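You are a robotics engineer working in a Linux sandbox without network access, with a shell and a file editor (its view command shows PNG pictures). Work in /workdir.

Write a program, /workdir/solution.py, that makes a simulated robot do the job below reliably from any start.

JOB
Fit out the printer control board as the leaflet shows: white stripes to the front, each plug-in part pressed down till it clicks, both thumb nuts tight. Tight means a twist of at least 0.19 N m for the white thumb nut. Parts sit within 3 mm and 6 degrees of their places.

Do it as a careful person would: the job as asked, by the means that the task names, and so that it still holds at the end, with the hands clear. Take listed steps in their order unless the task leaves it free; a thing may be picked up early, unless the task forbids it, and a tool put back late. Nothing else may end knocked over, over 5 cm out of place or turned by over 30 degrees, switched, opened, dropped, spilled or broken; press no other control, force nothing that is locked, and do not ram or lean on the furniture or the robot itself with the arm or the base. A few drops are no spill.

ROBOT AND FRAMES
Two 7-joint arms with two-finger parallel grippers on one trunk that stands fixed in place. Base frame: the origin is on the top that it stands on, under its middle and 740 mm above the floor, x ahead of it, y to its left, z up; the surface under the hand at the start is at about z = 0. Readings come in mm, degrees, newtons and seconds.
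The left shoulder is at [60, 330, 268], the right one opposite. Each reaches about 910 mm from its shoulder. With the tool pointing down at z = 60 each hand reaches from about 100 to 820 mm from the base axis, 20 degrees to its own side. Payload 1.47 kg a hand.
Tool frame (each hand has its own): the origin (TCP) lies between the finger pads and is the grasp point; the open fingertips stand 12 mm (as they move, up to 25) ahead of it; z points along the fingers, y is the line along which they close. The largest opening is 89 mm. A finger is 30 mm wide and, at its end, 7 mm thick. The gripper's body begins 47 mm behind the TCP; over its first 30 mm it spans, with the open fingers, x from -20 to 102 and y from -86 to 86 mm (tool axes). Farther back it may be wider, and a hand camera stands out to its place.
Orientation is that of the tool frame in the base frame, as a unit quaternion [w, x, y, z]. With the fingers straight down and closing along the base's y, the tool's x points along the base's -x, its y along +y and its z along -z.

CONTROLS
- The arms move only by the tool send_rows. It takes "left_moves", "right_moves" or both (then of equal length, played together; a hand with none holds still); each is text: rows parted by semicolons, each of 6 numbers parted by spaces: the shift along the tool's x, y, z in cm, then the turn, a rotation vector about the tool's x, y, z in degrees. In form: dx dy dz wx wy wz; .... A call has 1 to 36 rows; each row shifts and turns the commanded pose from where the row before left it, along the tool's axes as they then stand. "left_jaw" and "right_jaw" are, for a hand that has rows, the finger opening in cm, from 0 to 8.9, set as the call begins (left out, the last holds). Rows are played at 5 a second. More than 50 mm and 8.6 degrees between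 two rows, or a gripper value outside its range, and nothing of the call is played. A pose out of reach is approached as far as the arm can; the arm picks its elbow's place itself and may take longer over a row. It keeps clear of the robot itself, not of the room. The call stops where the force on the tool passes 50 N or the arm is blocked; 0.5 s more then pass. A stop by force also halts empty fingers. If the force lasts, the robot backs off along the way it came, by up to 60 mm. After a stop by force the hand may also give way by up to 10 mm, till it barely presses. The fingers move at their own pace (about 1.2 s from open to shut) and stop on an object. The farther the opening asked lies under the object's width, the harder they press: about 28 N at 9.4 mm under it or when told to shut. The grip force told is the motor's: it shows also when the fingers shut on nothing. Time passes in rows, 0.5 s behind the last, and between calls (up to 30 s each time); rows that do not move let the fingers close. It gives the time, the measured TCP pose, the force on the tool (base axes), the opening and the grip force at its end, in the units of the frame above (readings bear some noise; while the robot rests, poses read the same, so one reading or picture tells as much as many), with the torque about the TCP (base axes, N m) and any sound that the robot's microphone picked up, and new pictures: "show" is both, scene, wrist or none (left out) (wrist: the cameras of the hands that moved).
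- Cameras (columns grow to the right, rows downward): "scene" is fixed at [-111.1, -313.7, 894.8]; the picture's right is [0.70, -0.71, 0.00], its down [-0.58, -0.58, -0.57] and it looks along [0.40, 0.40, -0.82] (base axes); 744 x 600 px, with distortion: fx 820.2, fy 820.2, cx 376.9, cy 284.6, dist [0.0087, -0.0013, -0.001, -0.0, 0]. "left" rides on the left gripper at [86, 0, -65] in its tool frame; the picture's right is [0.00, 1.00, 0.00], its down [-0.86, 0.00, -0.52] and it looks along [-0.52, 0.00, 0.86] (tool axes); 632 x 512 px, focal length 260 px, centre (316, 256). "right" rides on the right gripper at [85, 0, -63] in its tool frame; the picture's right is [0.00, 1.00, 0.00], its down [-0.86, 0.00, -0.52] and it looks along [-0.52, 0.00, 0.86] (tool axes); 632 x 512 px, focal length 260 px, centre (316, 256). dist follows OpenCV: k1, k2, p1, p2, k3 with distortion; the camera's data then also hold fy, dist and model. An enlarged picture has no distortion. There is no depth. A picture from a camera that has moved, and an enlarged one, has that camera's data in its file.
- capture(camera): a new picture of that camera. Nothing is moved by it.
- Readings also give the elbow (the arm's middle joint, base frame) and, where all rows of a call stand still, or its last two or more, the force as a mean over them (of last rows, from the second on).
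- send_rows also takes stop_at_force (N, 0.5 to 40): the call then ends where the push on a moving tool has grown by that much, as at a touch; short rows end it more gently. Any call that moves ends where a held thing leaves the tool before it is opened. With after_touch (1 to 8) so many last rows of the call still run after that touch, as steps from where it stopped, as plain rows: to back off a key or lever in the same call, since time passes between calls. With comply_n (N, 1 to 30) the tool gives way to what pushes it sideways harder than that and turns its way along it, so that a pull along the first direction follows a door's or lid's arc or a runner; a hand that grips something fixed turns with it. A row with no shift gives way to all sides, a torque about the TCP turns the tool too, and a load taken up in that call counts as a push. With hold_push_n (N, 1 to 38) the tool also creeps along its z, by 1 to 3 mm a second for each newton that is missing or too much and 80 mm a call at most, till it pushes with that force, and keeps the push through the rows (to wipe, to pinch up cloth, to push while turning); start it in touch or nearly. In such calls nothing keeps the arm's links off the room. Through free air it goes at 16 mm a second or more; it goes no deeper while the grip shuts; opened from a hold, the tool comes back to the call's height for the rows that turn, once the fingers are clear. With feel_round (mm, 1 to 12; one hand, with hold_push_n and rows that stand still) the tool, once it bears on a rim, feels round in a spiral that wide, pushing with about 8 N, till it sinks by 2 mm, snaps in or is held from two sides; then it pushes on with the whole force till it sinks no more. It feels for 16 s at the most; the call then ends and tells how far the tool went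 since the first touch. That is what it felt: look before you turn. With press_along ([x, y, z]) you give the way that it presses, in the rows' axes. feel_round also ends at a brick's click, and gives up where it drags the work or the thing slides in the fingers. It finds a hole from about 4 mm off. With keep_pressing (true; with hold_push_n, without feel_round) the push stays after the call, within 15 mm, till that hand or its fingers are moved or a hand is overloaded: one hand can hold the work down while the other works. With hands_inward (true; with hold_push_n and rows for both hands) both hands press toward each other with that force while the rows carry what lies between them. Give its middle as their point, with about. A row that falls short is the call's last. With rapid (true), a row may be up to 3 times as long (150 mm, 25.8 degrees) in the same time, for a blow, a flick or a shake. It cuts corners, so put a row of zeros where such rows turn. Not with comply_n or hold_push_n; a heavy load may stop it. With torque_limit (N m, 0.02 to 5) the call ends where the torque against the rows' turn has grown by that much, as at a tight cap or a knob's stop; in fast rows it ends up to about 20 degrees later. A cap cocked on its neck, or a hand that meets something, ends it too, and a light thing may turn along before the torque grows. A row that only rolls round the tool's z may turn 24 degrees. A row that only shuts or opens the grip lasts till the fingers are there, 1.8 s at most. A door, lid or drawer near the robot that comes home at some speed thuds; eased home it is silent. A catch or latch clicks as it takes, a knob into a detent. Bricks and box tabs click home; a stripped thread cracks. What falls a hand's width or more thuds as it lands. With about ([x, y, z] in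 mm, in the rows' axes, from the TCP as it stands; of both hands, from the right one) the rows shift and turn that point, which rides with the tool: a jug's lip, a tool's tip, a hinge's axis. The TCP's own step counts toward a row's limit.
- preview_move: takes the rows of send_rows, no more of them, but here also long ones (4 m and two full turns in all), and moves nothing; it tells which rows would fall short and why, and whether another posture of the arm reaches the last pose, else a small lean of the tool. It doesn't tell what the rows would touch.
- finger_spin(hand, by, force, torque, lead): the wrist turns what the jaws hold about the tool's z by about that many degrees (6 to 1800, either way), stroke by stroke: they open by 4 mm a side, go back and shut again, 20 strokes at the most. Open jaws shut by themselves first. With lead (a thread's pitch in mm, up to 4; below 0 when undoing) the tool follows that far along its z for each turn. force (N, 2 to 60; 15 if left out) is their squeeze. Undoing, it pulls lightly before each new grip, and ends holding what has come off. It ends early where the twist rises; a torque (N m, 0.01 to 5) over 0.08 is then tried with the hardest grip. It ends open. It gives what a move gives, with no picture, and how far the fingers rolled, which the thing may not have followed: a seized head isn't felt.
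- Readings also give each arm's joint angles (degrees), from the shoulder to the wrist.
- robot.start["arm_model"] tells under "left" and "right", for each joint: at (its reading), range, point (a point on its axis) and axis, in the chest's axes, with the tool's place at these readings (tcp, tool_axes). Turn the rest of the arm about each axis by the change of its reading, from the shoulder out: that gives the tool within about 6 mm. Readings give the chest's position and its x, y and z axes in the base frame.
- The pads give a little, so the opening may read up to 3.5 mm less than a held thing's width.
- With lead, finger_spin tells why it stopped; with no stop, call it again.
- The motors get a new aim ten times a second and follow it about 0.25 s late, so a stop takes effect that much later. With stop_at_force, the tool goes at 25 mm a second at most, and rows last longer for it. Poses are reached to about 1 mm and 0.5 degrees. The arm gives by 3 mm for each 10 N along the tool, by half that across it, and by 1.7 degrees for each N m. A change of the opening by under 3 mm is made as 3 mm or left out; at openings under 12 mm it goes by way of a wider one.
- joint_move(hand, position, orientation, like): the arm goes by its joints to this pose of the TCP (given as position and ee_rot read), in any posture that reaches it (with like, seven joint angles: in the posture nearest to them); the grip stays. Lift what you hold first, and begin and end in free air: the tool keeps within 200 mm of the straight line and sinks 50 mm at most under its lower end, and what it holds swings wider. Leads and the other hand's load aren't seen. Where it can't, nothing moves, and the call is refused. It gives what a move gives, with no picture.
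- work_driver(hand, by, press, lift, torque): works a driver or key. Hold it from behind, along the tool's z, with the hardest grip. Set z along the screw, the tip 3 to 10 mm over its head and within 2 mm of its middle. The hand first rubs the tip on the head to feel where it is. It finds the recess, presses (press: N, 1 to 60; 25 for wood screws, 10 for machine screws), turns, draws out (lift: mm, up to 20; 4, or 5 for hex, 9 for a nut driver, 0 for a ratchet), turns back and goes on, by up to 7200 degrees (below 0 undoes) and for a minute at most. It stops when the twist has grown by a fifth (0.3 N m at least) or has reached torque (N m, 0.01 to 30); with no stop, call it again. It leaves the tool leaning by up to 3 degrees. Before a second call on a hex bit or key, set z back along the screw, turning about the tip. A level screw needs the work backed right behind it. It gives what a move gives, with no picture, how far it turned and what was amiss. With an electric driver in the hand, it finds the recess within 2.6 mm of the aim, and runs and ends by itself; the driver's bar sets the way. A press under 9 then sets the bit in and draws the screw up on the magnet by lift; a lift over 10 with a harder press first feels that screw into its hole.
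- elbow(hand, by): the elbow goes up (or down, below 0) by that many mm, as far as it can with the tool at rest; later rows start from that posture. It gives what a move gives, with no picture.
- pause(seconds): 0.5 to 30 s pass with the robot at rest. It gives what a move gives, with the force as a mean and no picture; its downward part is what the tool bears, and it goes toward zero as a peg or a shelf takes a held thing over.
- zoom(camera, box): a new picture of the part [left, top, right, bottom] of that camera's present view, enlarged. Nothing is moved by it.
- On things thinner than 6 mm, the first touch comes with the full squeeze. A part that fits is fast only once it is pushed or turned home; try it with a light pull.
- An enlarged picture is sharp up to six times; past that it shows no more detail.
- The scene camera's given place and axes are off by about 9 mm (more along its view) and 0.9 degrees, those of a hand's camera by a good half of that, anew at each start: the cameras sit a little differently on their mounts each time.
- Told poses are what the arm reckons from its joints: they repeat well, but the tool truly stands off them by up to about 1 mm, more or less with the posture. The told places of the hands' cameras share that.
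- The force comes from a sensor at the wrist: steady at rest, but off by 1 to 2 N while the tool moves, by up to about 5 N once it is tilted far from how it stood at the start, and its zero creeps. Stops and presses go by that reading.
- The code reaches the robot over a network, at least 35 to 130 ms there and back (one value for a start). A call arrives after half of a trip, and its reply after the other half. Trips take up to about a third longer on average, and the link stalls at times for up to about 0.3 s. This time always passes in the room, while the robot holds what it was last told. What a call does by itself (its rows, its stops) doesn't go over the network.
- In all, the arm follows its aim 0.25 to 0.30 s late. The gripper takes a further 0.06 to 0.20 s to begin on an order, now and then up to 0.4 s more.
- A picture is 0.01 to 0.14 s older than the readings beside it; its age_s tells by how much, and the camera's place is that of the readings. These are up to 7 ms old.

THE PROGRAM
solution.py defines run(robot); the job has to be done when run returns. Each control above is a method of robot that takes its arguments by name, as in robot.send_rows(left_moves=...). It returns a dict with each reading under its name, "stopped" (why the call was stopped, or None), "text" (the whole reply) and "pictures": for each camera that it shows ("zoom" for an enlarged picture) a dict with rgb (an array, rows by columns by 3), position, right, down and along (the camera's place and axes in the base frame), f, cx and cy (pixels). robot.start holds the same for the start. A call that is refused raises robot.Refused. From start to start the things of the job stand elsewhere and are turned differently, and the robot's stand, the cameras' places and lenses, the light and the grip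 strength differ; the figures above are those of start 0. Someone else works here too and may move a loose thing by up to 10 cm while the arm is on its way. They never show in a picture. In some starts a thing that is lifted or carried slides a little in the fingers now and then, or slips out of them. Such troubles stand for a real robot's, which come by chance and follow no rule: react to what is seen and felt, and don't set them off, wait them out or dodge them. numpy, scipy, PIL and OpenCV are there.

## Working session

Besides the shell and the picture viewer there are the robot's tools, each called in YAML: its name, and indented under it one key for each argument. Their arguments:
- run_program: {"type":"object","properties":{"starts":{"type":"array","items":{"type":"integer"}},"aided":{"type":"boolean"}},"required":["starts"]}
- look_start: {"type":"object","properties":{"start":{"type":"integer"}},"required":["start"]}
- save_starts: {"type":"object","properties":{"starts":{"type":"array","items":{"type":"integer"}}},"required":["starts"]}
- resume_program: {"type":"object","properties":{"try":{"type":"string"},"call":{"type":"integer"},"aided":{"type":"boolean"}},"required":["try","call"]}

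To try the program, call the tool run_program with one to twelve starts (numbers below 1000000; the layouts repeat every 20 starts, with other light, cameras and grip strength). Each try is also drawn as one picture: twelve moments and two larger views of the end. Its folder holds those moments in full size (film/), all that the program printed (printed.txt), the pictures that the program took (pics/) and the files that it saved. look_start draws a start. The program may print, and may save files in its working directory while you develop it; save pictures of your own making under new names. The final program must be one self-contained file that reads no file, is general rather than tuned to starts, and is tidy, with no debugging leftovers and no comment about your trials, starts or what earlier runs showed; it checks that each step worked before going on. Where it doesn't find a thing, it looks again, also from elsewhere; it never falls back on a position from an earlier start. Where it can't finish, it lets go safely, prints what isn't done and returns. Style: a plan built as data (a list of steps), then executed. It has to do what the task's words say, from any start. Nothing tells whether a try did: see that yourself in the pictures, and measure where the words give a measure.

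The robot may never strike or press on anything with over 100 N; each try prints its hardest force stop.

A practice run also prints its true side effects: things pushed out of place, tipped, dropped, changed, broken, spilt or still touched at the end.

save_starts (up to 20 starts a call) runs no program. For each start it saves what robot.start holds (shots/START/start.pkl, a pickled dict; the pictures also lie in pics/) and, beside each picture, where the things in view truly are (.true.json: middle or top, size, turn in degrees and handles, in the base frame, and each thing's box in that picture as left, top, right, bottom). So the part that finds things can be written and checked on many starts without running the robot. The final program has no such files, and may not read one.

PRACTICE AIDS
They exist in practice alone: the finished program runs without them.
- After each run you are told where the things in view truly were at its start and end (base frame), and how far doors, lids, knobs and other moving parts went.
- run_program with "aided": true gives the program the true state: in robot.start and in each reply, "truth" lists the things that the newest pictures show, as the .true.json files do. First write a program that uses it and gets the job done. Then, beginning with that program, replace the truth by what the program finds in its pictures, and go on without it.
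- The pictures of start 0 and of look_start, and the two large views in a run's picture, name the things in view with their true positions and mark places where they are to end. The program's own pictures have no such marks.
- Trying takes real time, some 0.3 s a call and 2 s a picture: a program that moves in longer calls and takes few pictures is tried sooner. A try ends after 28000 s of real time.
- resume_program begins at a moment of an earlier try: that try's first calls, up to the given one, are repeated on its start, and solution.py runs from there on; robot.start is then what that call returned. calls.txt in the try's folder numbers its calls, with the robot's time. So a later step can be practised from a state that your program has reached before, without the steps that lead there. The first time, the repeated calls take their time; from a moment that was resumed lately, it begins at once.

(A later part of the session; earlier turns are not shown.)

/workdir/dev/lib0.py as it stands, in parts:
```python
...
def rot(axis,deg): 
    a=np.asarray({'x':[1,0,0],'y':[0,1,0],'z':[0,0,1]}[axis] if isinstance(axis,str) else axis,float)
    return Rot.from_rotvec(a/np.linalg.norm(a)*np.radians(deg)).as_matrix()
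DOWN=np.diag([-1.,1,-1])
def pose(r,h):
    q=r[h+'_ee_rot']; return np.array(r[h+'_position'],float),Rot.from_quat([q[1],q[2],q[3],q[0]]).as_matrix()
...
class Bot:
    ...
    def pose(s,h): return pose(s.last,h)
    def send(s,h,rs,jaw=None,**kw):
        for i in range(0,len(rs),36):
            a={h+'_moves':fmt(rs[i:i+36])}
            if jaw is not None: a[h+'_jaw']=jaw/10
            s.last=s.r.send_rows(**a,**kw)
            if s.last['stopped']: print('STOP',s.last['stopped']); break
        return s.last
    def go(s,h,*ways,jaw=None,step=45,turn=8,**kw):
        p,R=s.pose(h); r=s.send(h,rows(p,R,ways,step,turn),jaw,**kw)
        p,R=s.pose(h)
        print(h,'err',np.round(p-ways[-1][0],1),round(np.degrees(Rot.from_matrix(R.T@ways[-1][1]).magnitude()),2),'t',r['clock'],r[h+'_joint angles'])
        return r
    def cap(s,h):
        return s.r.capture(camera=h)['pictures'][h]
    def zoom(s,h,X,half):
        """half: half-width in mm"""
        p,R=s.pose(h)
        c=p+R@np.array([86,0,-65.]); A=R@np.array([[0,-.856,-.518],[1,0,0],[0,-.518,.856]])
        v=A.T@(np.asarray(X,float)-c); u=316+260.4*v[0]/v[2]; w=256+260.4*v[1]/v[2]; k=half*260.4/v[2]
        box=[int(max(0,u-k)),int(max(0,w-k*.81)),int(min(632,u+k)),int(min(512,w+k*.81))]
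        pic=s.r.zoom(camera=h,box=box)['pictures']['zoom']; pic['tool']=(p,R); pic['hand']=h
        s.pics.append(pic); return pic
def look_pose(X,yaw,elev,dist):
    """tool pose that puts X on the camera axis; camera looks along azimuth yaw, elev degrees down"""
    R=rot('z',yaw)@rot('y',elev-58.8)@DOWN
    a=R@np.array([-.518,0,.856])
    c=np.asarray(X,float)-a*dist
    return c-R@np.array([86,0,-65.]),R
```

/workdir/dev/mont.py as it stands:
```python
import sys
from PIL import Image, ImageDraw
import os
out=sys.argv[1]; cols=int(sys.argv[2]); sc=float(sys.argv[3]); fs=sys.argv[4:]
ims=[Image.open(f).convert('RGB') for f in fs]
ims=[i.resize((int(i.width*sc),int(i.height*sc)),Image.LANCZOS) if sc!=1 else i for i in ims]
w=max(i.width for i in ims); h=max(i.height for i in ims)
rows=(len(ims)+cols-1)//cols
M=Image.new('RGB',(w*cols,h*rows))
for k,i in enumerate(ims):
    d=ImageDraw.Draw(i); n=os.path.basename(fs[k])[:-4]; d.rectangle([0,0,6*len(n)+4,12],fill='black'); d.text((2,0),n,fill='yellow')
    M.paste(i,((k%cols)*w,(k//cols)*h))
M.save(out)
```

run_program:
  starts: [0]

```text
start 0: the program ran to its end; ended at 70 s after 85 calls; force stops 0; side effects: none; picture: runs/004_start0/film.png
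truly, at the start (base frame, mm): orange fan bridge middle [482.0, -112.0, 8.0], turned 99.0 degrees; green motor driver middle [220.0, 358.0, 7.0], turned 115.0 degrees; green motor driver middle [475.0, 210.0, 7.0], turned -136.0 degrees; green motor driver middle [197.0, 116.0, 7.0], turned 124.0 degrees; purple motor driver middle [229.0, 268.0, 7.0], turned 44.0 degrees; purple motor driver middle [331.0, 261.0, 7.0], turned 2.0 degrees; blue radio module middle [461.0, 280.0, 7.0], turned -16.0 degrees; red fuse middle [232.0, -41.0, 3.0], turned -88.0 degrees; blue fuse middle [180.0, -181.0, 3.0], turned -35.0 degrees; wide terminal block middle [350.0, -211.0, 6.0], turned -106.0 degrees; narrow terminal block middle [289.0, 41.0, 6.0], turned 67.0 degrees; white thumb nut middle [474.0, 41.0, 8.0], turned -113.0 degrees; white thumb nut middle [372.0, -80.0, 8.0], turned -63.0 degrees; white plug holder middle [290.0, -120.0, 5.0], turned -90.0 degrees; clogged drive shaft middle [305.0, -330.0, 39.0], turned -90.0 degrees; orange shaft holder middle [305.0, -330.0, 8.0], turned -90.0 degrees
truly, at the end (base frame, mm): orange fan bridge middle [482.0, -112.0, 8.0], turned 99.0 degrees; green motor driver middle [220.0, 358.0, 7.0], turned 115.0 degrees; green motor driver middle [475.0, 210.0, 7.0], turned -136.0 degrees; green motor driver middle [197.0, 116.0, 7.0], turned 124.0 degrees; purple motor driver middle [229.0, 268.0, 7.0], turned 44.0 degrees; purple motor driver middle [331.0, 261.0, 7.0], turned 2.0 degrees; blue radio module middle [461.0, 280.0, 7.0], turned -16.0 degrees; red fuse middle [232.0, -41.0, 3.0], turned -88.0 degrees; blue fuse middle [180.0, -181.0, 3.0], turned -35.0 degrees; wide terminal block middle [350.0, -211.0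, 6.0], turned -106.0 degrees; narrow terminal block middle [289.0, 41.0, 6.0], turned 67.0 degrees; white thumb nut middle [474.0, 41.0, 8.0], turned -113.0 degrees; white thumb nut middle [372.0, -80.0, 8.0], turned -63.0 degrees; white plug holder middle [290.0, -120.0, 5.0], turned -90.0 degrees; teal filament spool middle [365.0, 435.0, 84.0], turned 0.0 degrees; clogged drive shaft middle [305.0, -330.0, 39.0], turned -90.0 degrees
, 0.0] 53.6
[-0.02, 0, 0] [0.  0.1 0. ] [0.001, -0.002, 1.0, 0.003] [0.2, 0.1, 0.0] 54.4
[-0.02, 0, 0] [0.  0.1 0. ] [0.001, -0.002, 1.0, 0.003] [0.0, 0.0, -0.1] 55.2
[-0.02, 0, 0] [0.  0.1 0. ] [0.001, -0.002, 1.0, 0.003] [0.1, 0.0, -0.1] 55.9
[0, 0.05, 0] [0.  0.1 0. ] [0.001, -0.002, 1.0, 0.003] [0.1, 0.1, 0.0] 56.7
[0, 0.05, 0] [0.8 0.6 0.1] [0.001, -0.002, 1.0, 0.002] [0.1, 0.1, 0.0] 57.4
[0, -0.05, 0] [0.8 0.6 0.1] [0.001, -0.002, 1.0, 0.003] [0.2, 0.0, 0.0] 58.2
[0, -0.05, 0] [ 0.1 -0.1  0.1] [0.001, -0.002, 1.0, 0.003] [0.0, -0.1, -0.2] 59.0
[0, 0, 0.1] [ 0.3  0.1 -0.4] [0.002, -0.002, 1.0, 0.003] [0.4, 0.2, -0.2] 59.7
[0, 0, -0.1] [ 0.1 -0.1  0. ] [0.001, -0.002, 1.0, 0.003] [0.3, -0.2, -0.1] 60.5
[1, 0, 0] [-9.6 -0.4  0. ] [0.002, -0.002, 1.0, 0.002] [0.0, -0.3, 0.1] 61.2
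[-1, 0, 0] [ 0.8 -0.2  0.4] [0.001, -0.002, 1.0, 0.002] [0.0, -0.1, -0.1] 62.0
[0, 1, 0] [0.1 9.7 0.3] [0.001, -0.002, 1.0, 0.002] [0.2, -0.1, -0.1] 62.8
[0, -1, 0] [0.8 0.1 0.1] [0.002, -0.002, 1.0, 0.003] [0.0, -0.1, -0.2] 63.5
[0, 0, 1] [  0.2  -0.1 -10. ] [0.001, -0.002, 1.0, 0.002] [0.0, -0.2, -0.1] 64.3
[0, 0, -1] [ 0.4 -0.1  0.5] [0.002, -0.002, 1.0, 0.003] [-0.1, 0.0, -0.2] 65.0
[ 0.4 -0.2  0.3] [0.001, -0.002, 1.0, 0.002]
[ 0.4 -0.2  0.3] [0.001, -0.002, 1.0, 0.002]
[ 0.4 -0.2  0.3] [0.001, -0.002, 1.0, 0.002]
clock: 69.7
left_position: [400.2, 329.4, 299.9]
left_ee_rot: [-0.001, -0.001, 1.0, -0.002]
left_wrist_force: [-0.2, -0.3, 0.0]
left_mean force: [-0.05, -0.36, -0.05]
left_ft_torque: [0.05, -0.04, -0.01]
left_width: 88.8
left_grasp_force: 0.1
left_joint angles: [73.2, -51.7, -49.2, 128.0, -36.3, 91.3, -143.4]
left_elbow: [38.1, 541.0, 476.0]
right_position: [349.7, -150.0, 200.2]
right_ee_rot: [0.001, -0.002, 1.0, 0.002]
right_wrist_force: [0.0, -0.1, -0.2]
right_mean force: [0.02, -0.1, -0.15]
right_ft_torque: [0.01, 0.0, 0.01]
right_width: 88.8
right_grasp_force: 0.0
right_joint angles: [107.9, -58.4, -60.7, 140.5, -48.6, 81.8, -106.3]
right_elbow: [176.2, -540.0, 443.0]
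chest position: [0.0, 0.1, 268.1]
chest axes: [[1.0, 0.0, 0.0], [0.0, 1.0, 0.0], [0.0, 0.0, 1.0]]
{'stopped': None, 'text': 'right hand would fall short: row 2, 3 (row 2: joint 2, 7 at its end (1 is at the shoulder); short by 2.0 mm and 35.0 degrees; another posture of the arm reaches the last pose)', 'right hand would fall short': 'row 2, 3 (row 2: joint 2, 7 at its end (1 is at the shoulder); short by 2.0 mm and 35.0 degrees; another posture of the arm reaches the last pose)', 'pictures': {}}
```

```bash
cd /workdir; head -48 runs/004*/printed.txt | cut -c1-150;  P=runs/004_start0/pics; ls $P/*zoom.png | wc -l; python3 dev/mont.py view/a.png 3 0.85 $(ls $P/*zoom.png | sed -n '1,6p;34,39p')
```

```text
right err [0.  0.3 0.3] 0.0 t 2.2 [65.9, -45.8, -46.5, 128.7, -31.4, 87.1, -148.7]
left err [0.2 0.7 0.5] 0.45 t 3.5 [62.2, 20.7, -39.6, 102.3, 23.6, 92.6, -164.6]
left err [-0.3 -1.1 -1.2] 0.54 t 5.2 [74.5, -22.4, -27.6, 145.2, -13.4, 54.6, -123.3]
left err [-0.2 -0.1  0.1] 0.27 t 7.3 [69.1, -10.8, -20.5, 135.9, -5.8, 54.7, -77.7]
left err [0.3 0.1 0.1] 0.24 t 9.2 [64.5, -3.6, -18.9, 128.9, -2.2, 55.2, -42.9]
left err [ 0.  -0.1  0.1] 0.31 t 11.2 [57.7, -9.5, -17.7, 135.7, -3.2, 46.9, -2.9]
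left err [ 0.5  0.7 -0.3] 0.17 t 13.1 [52.8, -14.6, -12.1, 141.2, -14.3, 45.4, 50.2]
left err [ 0.1 -0.4 -0.2] 0.36 t 18.6 [73.3, -51.9, -49.3, 128.0, -36.4, 91.3, -143.5]
right err [ 0.  -0.1 -0.7] 0.25 t 21.1 [71.0, 43.6, -47.4, 74.6, 43.9, 103.8, -156.3]
right err [0.5 0.3 1.1] 0.34 t 22.9 [128.6, 14.3, -73.4, 119.3, 15.9, 57.0, -133.2]
right err [ 0.1 -1.3 -0.1] 0.27 t 25.8 [119.9, 32.2, -71.4, 106.7, 32.6, 65.9, -92.9]
right err [ 0.2  0.3 -0.3] 0.31 t 27.6 [111.5, 42.4, -72.1, 96.8, 41.5, 73.5, -59.3]
right err [-0.8  0.   0.5] 0.36 t 29.6 [119.7, 45.7, -84.0, 107.1, 50.8, 68.1, -24.7]
right err [-0.1  0.8 -0.5] 0.48 t 31.5 [100.4, 34.4, -78.1, 113.0, 36.8, 64.9, -83.6]
right err [ 0.1 -0.7 -0.3] 0.61 t 34.5 [158.1, 25.3, -120.8, 148.5, 22.7, 35.2, -160.4]
right err [ 0.3  0.4 -0.6] 0.49 t 36.3 [166.4, -48.4, -126.7, 75.0, -18.4, 99.3, -141.0]
right err [-0.2  0.5  0.6] 0.51 t 41.5 [154.5, -16.5, -124.4, 115.4, -18.7, 53.5, 29.4]
right err [-0.5 -0.2 -0.4] 0.19 t 44.3 [155.4, -18.7, -105.0, 125.1, -27.4, 60.3, -23.4]
right err [ 0.2  0.2 -0.1] 0.34 t 46.7 [127.2, -24.8, -64.9, 148.5, -58.3, 57.5, -56.0]
right err [-0.7  0.2 -0.1] 0.47 t 48.3 [107.5, -58.1, -60.5, 140.7, -48.4, 81.3, -106.5]
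[ 349.3 -149.8  199.9]
[0, 0, 0] [0.  0.1 0. ] [0.001, -0.002, 1.0, 0.002] [0.1, 0.0, -0.1] 49.1
[0, 0, 0] [0.  0.1 0. ] [0.001, -0.002, 1.0, 0.003] [-0.1, 0.0, 0.0] 49.8
[0.02, 0, 0] [0.  0.1 0. ] [0.001, -0.002, 1.0, 0.003] [0.0, 0.0, 0.0] 50.6
[0.02, 0, 0] [0.  0.1 0. ] [0.001, -0.002, 1.0, 0.003] [0.1, 0.0, 0.1] 51.4
[0.02, 0, 0] [0.  0.1 0. ] [0.001, -0.002, 1.0, 0.003] [0.1, 0.1, 0.0] 52.1
[0.02, 0, 0] [0.  0.1 0. ] [0.001, -0.002, 1.0, 0.003] [0.0, 0.0, 0.0] 52.9
[0, 0, 0] [0.  0.1 0. ] [0.001, -0.002, 1.0, 0.003] [0.0, 0.0, 0.0] 53.6
[-0.02, 0, 0] [0.  0.1 0. ] [0.001, -0.002, 1.0, 0.003] [0.2, 0.1, 0.0] 54.4
[-0.02, 0, 0] [0.  0.1 0. ] [0.001, -0.002, 1.0, 0.003] [0.0, 0.0, -0.1] 55.2
[-0.02, 0, 0] [0.  0.1 0. ] [0.001, -0.002, 1.0, 0.003] [0.1, 0.0, -0.1] 55.9
[0, 0.05, 0] [0.  0.1 0. ] [0.001, -0.002, 1.0, 0.003] [0.1, 0.1, 0.0] 56.7
[0, 0.05, 0] [0.8 0.6 0.1] [0.001, -0.002, 1.0, 0.002] [0.1, 0.1, 0.0] 57.4
[0, -0.05, 0] [0.8 0.6 0.1] [0.001, -0.002, 1.0, 0.003] [0.2, 0.0, 0.0] 58.2
[0, -0.05, 0] [ 0.1 -0.1  0.1] [0.001, -0.002, 1.0, 0.003] [0.0, -0.1, -0.2] 59.0
[0, 0, 0.1] [ 0.3  0.1 -0.4] [0.002, -0.002, 1.0, 0.003] [0.4, 0.2, -0.2] 59.7
[0, 0, -0.1] [ 0.1 -0.1  0. ] [0.001, -0.002, 1.0, 0.003] [0.3, -0.2, -0.1] 60.5
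[1, 0, 0] [-9.6 -0.4  0. ] [0.002, -0.002, 1.0, 0.002] [0.0, -0.3, 0.1] 61.2
[-1, 0, 0] [ 0.8 -0.2  0.4] [0.001, -0.002, 1.0, 0.002] [0.0, -0.1, -0.1] 62.0
[0, 1, 0] [0.1 9.7 0.3] [0.001, -0.002, 1.0, 0.002] [0.2, -0.1, -0.1] 62.8
[0, -1, 0] [0.8 0.1 0.1] [0.002, -0.002, 1.0, 0.003] [0.0, -0.1, -0.2] 63.5
[0, 0, 1] [  0.2  -0.1 -10. ] [0.001, -0.002, 1.0, 0.002] [0.0, -0.2, -0.1] 64.3
[0, 0, -1] [ 0.4 -0.1  0.5] [0.002, -0.002, 1.0, 0.003] [-0.1, 0.0, -0.2] 65.0
[ 0.4 -0.2  0.3] [0.001, -0.002, 1.0, 0.002]
[ 0.4 -0.2  0.3] [0.001, -0.002, 1.0, 0.002]
[ 0.4 -0.2  0.3] [0.001, -0.002, 1.0, 0.002]
clock: 69.7
left_position: [400.2, 329.4, 299.9]
39
```

View /workdir/view/a.png

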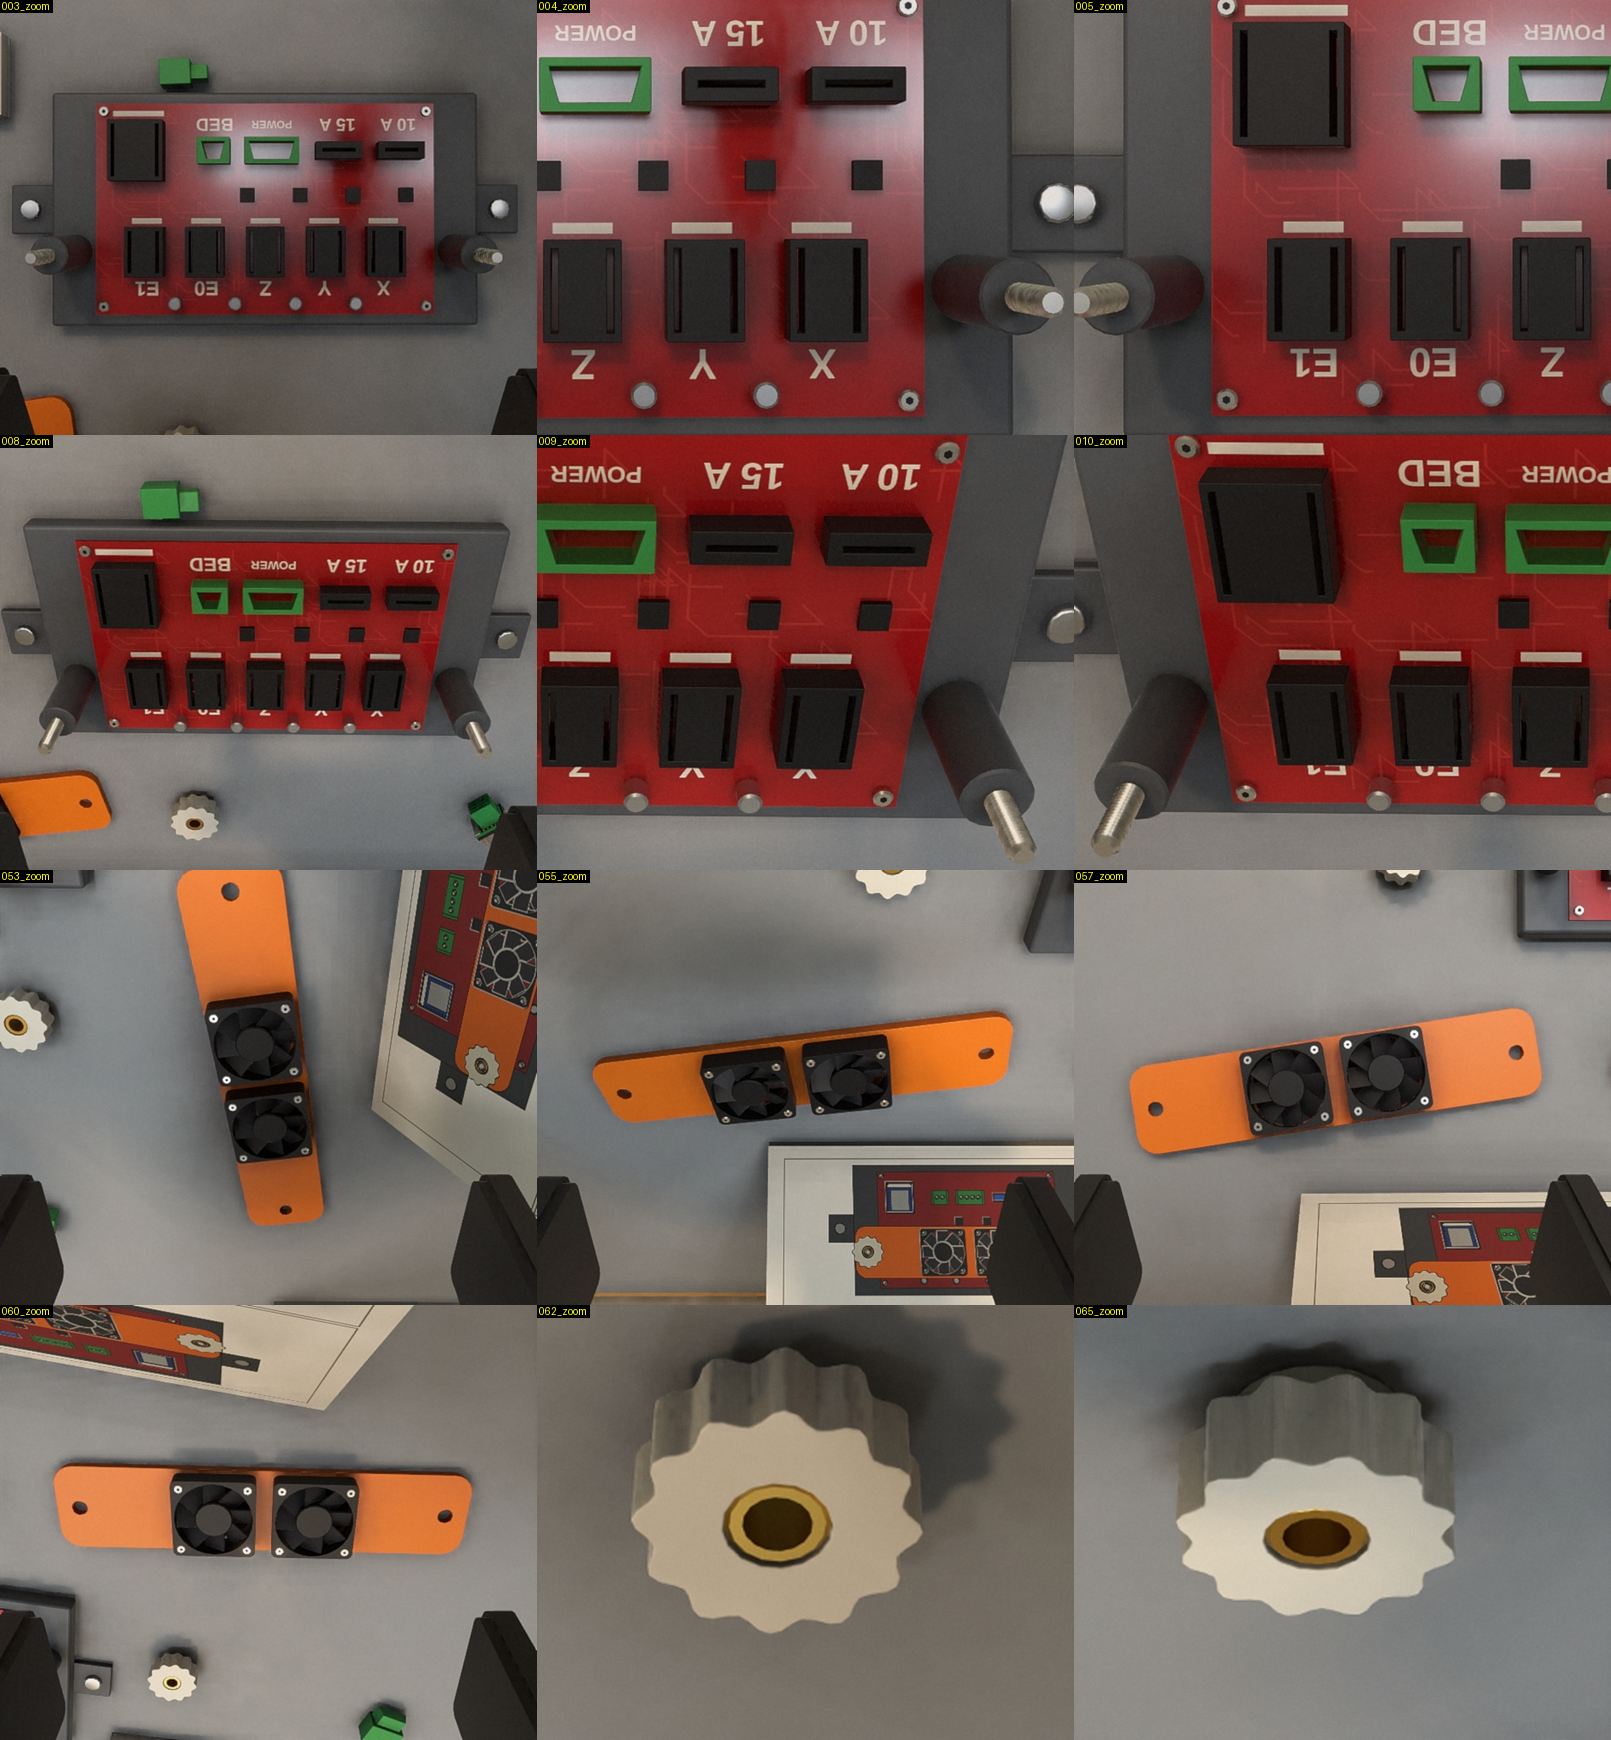

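```bash
cd /workdir; cat > solution.py <<'E'
import sys; sys.path.insert(0,'/workdir/dev')
from lib0 import *
def run(robot):
    b=Bot(robot)
    # fingertip reach against the opening
    b.go('right',([200,-300,60],DOWN))
    for jaw in (88,60,40,30,20,12,5,0):
        b.send('right',[np.zeros(6)]*2,jaw=jaw)
        b.go('right',([200,-300,30],DOWN))
        p=b.r.zoom(camera='right',box=[60,200,572,512])['pictures']['zoom']; p.update(tool=b.pose('right'),hand='right',w=b.last['right_width']); b.pics.append(p)
        r=b.send('right',[np.r_[0,0,.1,0,0,0]]*30,stop_at_force=4)
        print(jaw,r['right_width'],r['right_grasp_force'],r['right_position'],r['right_wrist_force'],r['stopped'],r['clock'])
        b.go('right',([200,-300,40],DOWN))
    print(r['text'])
    b.go('right',([330,-200,200],DOWN),jaw=40)
    H=np.array([330,0,150.])
    RL=rot('x',-45)@rot('z',-90)@DOWN; RR=rot('x',45)@rot('z',90)@DOWN
    print(RL,RR)
    b.go('left',(H-RL[:,2]*30,RL),jaw=20)
    for d in (150,100,70,50,40,30):
        b.go('right',(H-RR[:,2]*d,RR),jaw=40)
        print(b.last['stopped'],b.last['right_wrist_force'],b.last['left_wrist_force'],b.last['left_position'])
        if d in (100,40):
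            for h in ('left','right'):
                p=b.cap(h); p.update(tool=b.pose(h),hand=h,other=b.pose('left' if h=='right' else 'right')); b.pics.append(p)
            b.cap('scene')
    print(b.last['text'])
    b.go('right',(H-RR[:,2]*120,RR),jaw=40)
    # side views of the left gripper
    b.go('left',([330,60,150],DOWN),jaw=20)
    for yaw in (90,):
      for jaw in (20,45,88):
        b.send('left',[np.zeros(6)]*2,jaw=jaw)
        for lyaw in (0,90):
            b.go('left',([330,60,150],rot('z',lyaw)@DOWN))
            b.go('right',look_pose([330,60,200],yaw,0,330),jaw=88)
            for half in (170,70):
                p=b.zoom('right',[330,60,200] if half>100 else [330,60,160],half); p.update(other=b.pose('left'),w=b.last['left_width'])
    pickle.dump(b.pics,open('pics.pkl','wb'))
E
```

```text
(no output)
```

run_program:
  starts: [0]

```text
start 0: the program ran to its end; ended at 119 s after 84 calls; force stops 0; side effects: ex wheel is still touched; picture: runs/005_start0/film.png
truly, at the start (base frame, mm): orange fan bridge middle [482.0, -112.0, 8.0], turned 99.0 degrees; green motor driver middle [220.0, 358.0, 7.0], turned 115.0 degrees; green motor driver middle [475.0, 210.0, 7.0], turned -136.0 degrees; green motor driver middle [197.0, 116.0, 7.0], turned 124.0 degrees; purple motor driver middle [229.0, 268.0, 7.0], turned 44.0 degrees; purple motor driver middle [331.0, 261.0, 7.0], turned 2.0 degrees; blue radio module middle [461.0, 280.0, 7.0], turned -16.0 degrees; red fuse middle [232.0, -41.0, 3.0], turned -88.0 degrees; blue fuse middle [180.0, -181.0, 3.0], turned -35.0 degrees; wide terminal block middle [350.0, -211.0, 6.0], turned -106.0 degrees; narrow terminal block middle [289.0, 41.0, 6.0], turned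 67.0 degrees; white thumb nut middle [474.0, 41.0, 8.0], turned -113.0 degrees; white thumb nut middle [372.0, -80.0, 8.0], turned -63.0 degrees; white plug holder middle [290.0, -120.0, 5.0], turned -90.0 degrees; clogged drive shaft middle [305.0, -330.0, 39.0], turned -90.0 degrees; orange shaft holder middle [305.0, -330.0, 8.0], turned -90.0 degrees
truly, at the end (base frame, mm): orange fan bridge middle [482.0, -112.0, 8.0], turned 99.0 degrees; green motor driver middle [220.0, 358.0, 7.0], turned 115.0 degrees; green motor driver middle [475.0, 210.0, 7.0], turned -136.0 degrees; green motor driver middle [197.0, 116.0, 7.0], turned 124.0 degrees; purple motor driver middle [229.0, 268.0, 7.0], turned 44.0 degrees; purple motor driver middle [331.0, 261.0, 7.0], turned 2.0 degrees; blue radio module middle [461.0, 280.0, 7.0], turned -16.0 degrees; red fuse middle [232.0, -41.0, 3.0], turned -88.0 degrees; blue fuse middle [180.0, -181.0, 3.0], turned -35.0 degrees; wide terminal block middle [350.0, -211.0, 6.0], turned -106.0 degrees; narrow terminal block middle [289.0, 41.0, 6.0], turned 67.0 degrees; white thumb nut middle [474.0, 41.0, 8.0], turned -113.0 degrees; white thumb nut middle [372.0, -80.0, 8.0], turned -63.0 degrees; white plug holder middle [290.0, -120.0, 5.0], turned -90.0 degrees; leaflet middle [634.0, 80.0, 133.0], turned -90.0 degrees; clogged drive shaft middle [305.0, -330.0, 39.0], turned -90.0 degrees
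58, 0.612, 0.703, -0.255]
left_wrist_force: [-0.6, -0.2, 0.4]
left_ft_torque: [0.05, -0.08, -0.01]
left_width: 20.4
left_grasp_force: 0.0
left_joint angles: [112.2, -101.4, -78.8, 154.4, -85.1, 62.6, -175.9]
left_elbow: [217.0, 578.8, 219.9]
right_position: [330.4, -86.9, 229.7]
right_ee_rot: [0.252, -0.602, 0.721, 0.233]
right_wrist_force: [0.3, -0.2, 0.0]
right_ft_torque: [0.01, 0.03, 0.02]
right_width: 40.0
right_grasp_force: 0.1
right_joint angles: [111.0, -114.9, -63.6, 155.4, -78.0, 83.3, -175.5]
right_elbow: [203.0, -570.1, 165.7]
right hand out of reach, approached as far as the arm can: row 1 (row 1: joint 2, 7 at its end (1 is at the shoulder); short by 20.0 mm and 3.0 degrees)
right joints allow a turn about the tool's z of: [360.0, 0.0]
the right forearm leant on something, up to 58 N
chest position: [0.0, 0.2, 268.1]
chest axes: [[1.0, 0.0002, 0.0002], [-0.0002, 1.0, -0.0002], [-0.0002, 0.0002, 1.0]]
hardest press of base, trunk or arm so far: 58 N
stops so far: 2
stopped in row 2 (right hand): the arm was blocked (forearm on something outside); the commanded pose is now the measured one
STOP stopped in row 2 (right hand): the arm was blocked (forearm on something outside); the commanded pose is now the measured one
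right err [ 2.3 -5.  -4.6] 11.58 t 90.3 [111.1, -115.2, -63.0, 155.4, -78.2, 84.1, -175.2]
left err [-0.5 -0.5  0.4] 0.23 t 93.2 [133.3, -63.3, -73.8, 136.6, -60.5, 81.0, -88.5]
left err [ 0.3  0.3 -0.7] 0.38 t 94.9 [133.5, -63.3, -74.2, 136.3, -60.3, 81.3, -88.9]
right err [ 1.9 78.4 -8.7] 21.02 t 96.2 [110.3, -115.8, -63.1, 155.8, -78.2, 84.0, -175.6]
left err [-0.5  0.2  0.8] 0.32 t 99.4 [126.7, -46.5, -73.9, 138.3, -48.8, 67.7, -6.6]
right err [ 1.6 78.6 -8.5] 21.04 t 100.2 [110.3, -115.8, -63.0, 155.8, -78.1, 84.0, -175.5]
left err [ 0.7  0.8 -0.4] 0.34 t 104.8 [133.2, -64.2, -73.9, 136.6, -60.9, 81.5, -88.9]
right err [ 1.2 78.1 -8. ] 20.89 t 105.5 [110.3, -115.8, -63.0, 155.8, -77.9, 84.0, -175.5]
left err [ 0.4  0.4 -0.5] 0.36 t 108.6 [127.1, -46.2, -74.3, 138.1, -48.9, 67.8, -6.8]
right err [ 0.3 77.8 -7.1] 20.89 t 109.3 [110.3, -115.8, -62.7, 155.9, -77.6, 84.0, -175.5]
left err [ 0.5  0.5 -0.5] 0.38 t 114.0 [133.1, -64.4, -73.9, 136.7, -61.0, 81.4, -88.8]
right err [ 0.4 77.7 -7.1] 20.89 t 114.7 [110.3, -115.8, -62.7, 155.9, -77.6, 84.0, -175.5]
left err [ 0.5 -0.7  0.2] 0.3 t 117.8 [127.1, -46.8, -74.0, 138.2, -49.4, 67.9, -6.6]
right err [-0.4 76.7 -6.3] 20.86 t 118.5 [109.9, -116.0, -62.7, 156.1, -77.5, 83.9, -175.0]
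```

```bash
cd /workdir; grep -v "^right err.*\] 0\.[0-9]* t [0-9]\{1,2\}\.[0-9] \[[0-9.]*, -[5-9]" runs/005*/printed.txt | cut -c1-190 | grep -v "^left_\|^right_\|^chest" | head -70;  P=runs/005_start0/pics; ls $P/*.png | xargs -n1 basename | tr '\n' ' '
```

```text
88 88.8 0.0 [226.2, -285.6, 85.8] [0.1, 0.1, 0.2] None 10.5
60 60.0 0.1 [226.2, -285.6, 85.8] [0.2, 0.0, 0.2] None 20.2
40 40.0 0.0 [226.2, -285.6, 85.7] [0.2, 0.0, 0.0] None 29.9
30 30.0 0.0 [226.2, -285.6, 85.7] [0.2, 0.0, 0.0] None 39.4
20 20.0 0.0 [226.2, -285.6, 85.6] [0.2, -0.1, -0.1] None 48.7
12 12.0 0.2 [226.2, -285.6, 85.6] [0.2, -0.1, -0.1] None 58.0
5 4.0 0.1 [226.2, -285.6, 85.6] [0.1, -0.1, 0.0] None 67.3
0 0.0 22.6 [226.2, -285.6, 85.5] [0.1, -0.1, 0.0] None 76.3
clock: 76.3
right joints allow a turn about the tool's z of: [300.0, 0.0]
[[-2.22044605e-16  1.00000000e+00  0.00000000e+00]
 [ 7.07106781e-01  1.57009246e-16 -7.07106781e-01]
 [-7.07106781e-01 -1.57009246e-16 -7.07106781e-01]] [[-2.22044605e-16 -1.00000000e+00  0.00000000e+00]
 [-7.07106781e-01  1.57009246e-16  7.07106781e-01]
 [-7.07106781e-01  1.57009246e-16 -7.07106781e-01]]
STOP stopped in row 13 (left hand): the arm was blocked; the commanded pose is now the measured one
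left err [ 1.7 11.8 14. ] 7.78 t 81.8 [112.2, -101.5, -78.8, 154.4, -85.2, 62.7, -175.9]
right err [ -0.6 -11.4  -6.9] 13.15 t 84.8 [107.9, -115.8, -58.1, 154.6, -70.9, 86.5, -175.5]
None [0.3, -0.3, 0.2] [-0.3, -0.4, 0.4] [332.3, 33.7, 185.5]
right err [ -0.6 -44.   27.2] 12.87 t 85.6 [108.4, -115.4, -58.5, 154.4, -71.1, 86.2, -175.6]
None [0.3, -0.2, -0.1] [-0.4, -0.3, 0.5] [332.1, 33.4, 185.5]
right err [ -1.1 -60.2  46.5] 12.87 t 86.5 [108.9, -115.1, -59.1, 154.6, -71.9, 85.6, -175.0]
None [0.3, -0.1, 0.1] [-0.4, -0.3, 0.3] [332.2, 33.4, 185.5]
right err [ -2.1 -64.7  55. ] 11.82 t 87.2 [109.7, -115.1, -61.0, 154.8, -73.6, 84.4, -175.4]
None [0.4, -0.2, 0.0] [-0.4, -0.3, 0.4] [332.1, 33.4, 185.5]
right err [ -2.4 -62.4  56.2] 11.09 t 88.0 [110.3, -115.1, -62.9, 155.2, -75.8, 83.2, -175.3]
None [0.1, 0.0, 0.0] [-0.4, -0.3, 0.5] [332.1, 33.4, 185.5]
STOP stopped in row 2 (right hand): the arm was blocked (forearm on something outside); the commanded pose is now the measured one
right err [  0.4 -65.7  58.5] 10.86 t 89.1 [111.0, -114.9, -63.6, 155.4, -78.0, 83.3, -175.5]
stopped in row 2 (right hand): the arm was blocked (forearm on something outside); the commanded pose is now the measured one [0.3, -0.2, 0.0] [-0.6, -0.2, 0.4] [332.1, 33.7, 185.6]
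clock: 89.1
right hand out of reach, approached as far as the arm can: row 1 (row 1: joint 2, 7 at its end (1 is at the shoulder); short by 20.0 mm and 3.0 degrees)
right joints allow a turn about the tool's z of: [360.0, 0.0]
the right forearm leant on something, up to 58 N
hardest press of base, trunk or arm so far: 58 N
stops so far: 2
stopped in row 2 (right hand): the arm was blocked (forearm on something outside); the commanded pose is now the measured one
STOP stopped in row 2 (right hand): the arm was blocked (forearm on something outside); the commanded pose is now the measured one
right err [ 2.3 -5.  -4.6] 11.58 t 90.3 [111.1, -115.2, -63.0, 155.4, -78.2, 84.1, -175.2]
left err [-0.5 -0.5  0.4] 0.23 t 93.2 [133.3, -63.3, -73.8, 136.6, -60.5, 81.0, -88.5]
left err [ 0.3  0.3 -0.7] 0.38 t 94.9 [133.5, -63.3, -74.2, 136.3, -60.3, 81.3, -88.9]
right err [ 1.9 78.4 -8.7] 21.02 t 96.2 [110.3, -115.8, -63.1, 155.8, -78.2, 84.0, -175.6]
left err [-0.5  0.2  0.8] 0.32 t 99.4 [126.7, -46.5, -73.9, 138.3, -48.8, 67.7, -6.6]
right err [ 1.6 78.6 -8.5] 21.04 t 100.2 [110.3, -115.8, -63.0, 155.8, -78.1, 84.0, -175.5]
left err [ 0.7  0.8 -0.4] 0.34 t 104.8 [133.2, -64.2, -73.9, 136.6, -60.9, 81.5, -88.9]
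right err [ 1.2 78.1 -8. ] 20.89 t 105.5 [110.3, -115.8, -63.0, 155.8, -77.9, 84.0, -175.5]
left err [ 0.4  0.4 -0.5] 0.36 t 108.6 [127.1, -46.2, -74.3, 138.1, -48.9, 67.8, -6.8]
right err [ 0.3 77.8 -7.1] 20.89 t 109.3 [110.3, -115.8, -62.7, 155.9, -77.6, 84.0, -175.5]
left err [ 0.5  0.5 -0.5] 0.38 t 114.0 [133.1, -64.4, -73.9, 136.7, -61.0, 81.4, -88.8]
right err [ 0.4 77.7 -7.1] 20.89 t 114.7 [110.3, -115.8, -62.7, 155.9, -77.6, 84.0, -175.5]
left err [ 0.5 -0.7  0.2] 0.3 t 117.8 [127.1, -46.8, -74.0, 138.2, -49.4, 67.9, -6.6]
right err [-0.4 76.7 -6.3] 20.86 t 118.5 [109.9, -116.0, -62.7, 156.1, -77.5, 83.9, -175.0]
000_left.png 000_right.png 000_scene.png 004_zoom.png 010_zoom.png 016_zoom.png 022_zoom.png 028_zoom.png 034_zoom.png 040_zoom.png 046_zoom.png 055_left.png 056_right.png 057_scene.png 061_left.png 062_right.png 063_scene.png 071_zoom.png 072_zoom.png 076_zoom.png 077_zoom.png 082_zoom.png 083_zoom.png 086_zoom.png 087_zoom.png 092_zoom.png 093_zoom.png 097_zoom.png 098_zoom.png 
```

```bash
cd /workdir; head -12 runs/005*/printed.txt | cut -c1-220; grep -n "out of reach\|elbow" runs/005*/printed.txt | head -5;  P=runs/005_start0/pics; python3 dev/mont.py view/a.png 3 0.8 $P/004_zoom.png $P/028_zoom.png $P/046_zoom.png $P/061_left.png $P/062_right.png $P/063_scene.png  $P/071_zoom.png $P/076_zoom.png $P/097_zoom.png
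```

```text
right err [25.8 14.9 26.8] 0.2 t 2.2 [47.1, -75.8, -49.0, 181.3, -49.2, 74.8, -132.0]
right err [26.2 14.5 55.9] 0.0 t 3.9 [48.4, -76.7, -50.7, 181.0, -50.8, 76.0, -130.8]
88 88.8 0.0 [226.2, -285.6, 85.8] [0.1, 0.1, 0.2] None 10.5
right err [26.2 14.4 45.8] 0.11 t 11.3 [48.4, -76.6, -50.6, 181.0, -50.8, 76.0, -130.8]
right err [26.2 14.4 55.8] 0.11 t 13.6 [48.4, -76.6, -50.6, 181.0, -50.8, 76.0, -130.8]
60 60.0 0.1 [226.2, -285.6, 85.8] [0.2, 0.0, 0.2] None 20.2
right err [26.2 14.4 45.7] 0.11 t 21.0 [48.4, -76.6, -50.6, 181.0, -50.8, 76.0, -130.8]
right err [26.2 14.4 55.7] 0.11 t 23.3 [48.4, -76.6, -50.6, 181.0, -50.9, 76.0, -130.8]
40 40.0 0.0 [226.2, -285.6, 85.7] [0.2, 0.0, 0.0] None 29.9
right err [26.2 14.4 45.7] 0.11 t 30.7 [48.4, -76.6, -50.6, 181.0, -50.9, 76.0, -130.8]
right err [26.2 14.4 55.7] 0.11 t 32.8 [48.4, -76.6, -50.7, 181.0, -50.9, 76.0, -130.8]
30 30.0 0.0 [226.2, -285.6, 85.7] [0.2, 0.0, 0.0] None 39.4
34:left_elbow: [30.0, 445.0, 541.2]
42:right_elbow: [-94.0, -563.9, 368.0]
75:left_elbow: [217.0, 578.8, 219.9]
83:right_elbow: [203.0, -570.1, 165.7]
84:right hand out of reach, approached as far as the arm can: row 1 (row 1: joint 2, 7 at its end (1 is at the shoulder); short by 20.0 mm and 3.0 degrees)
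```

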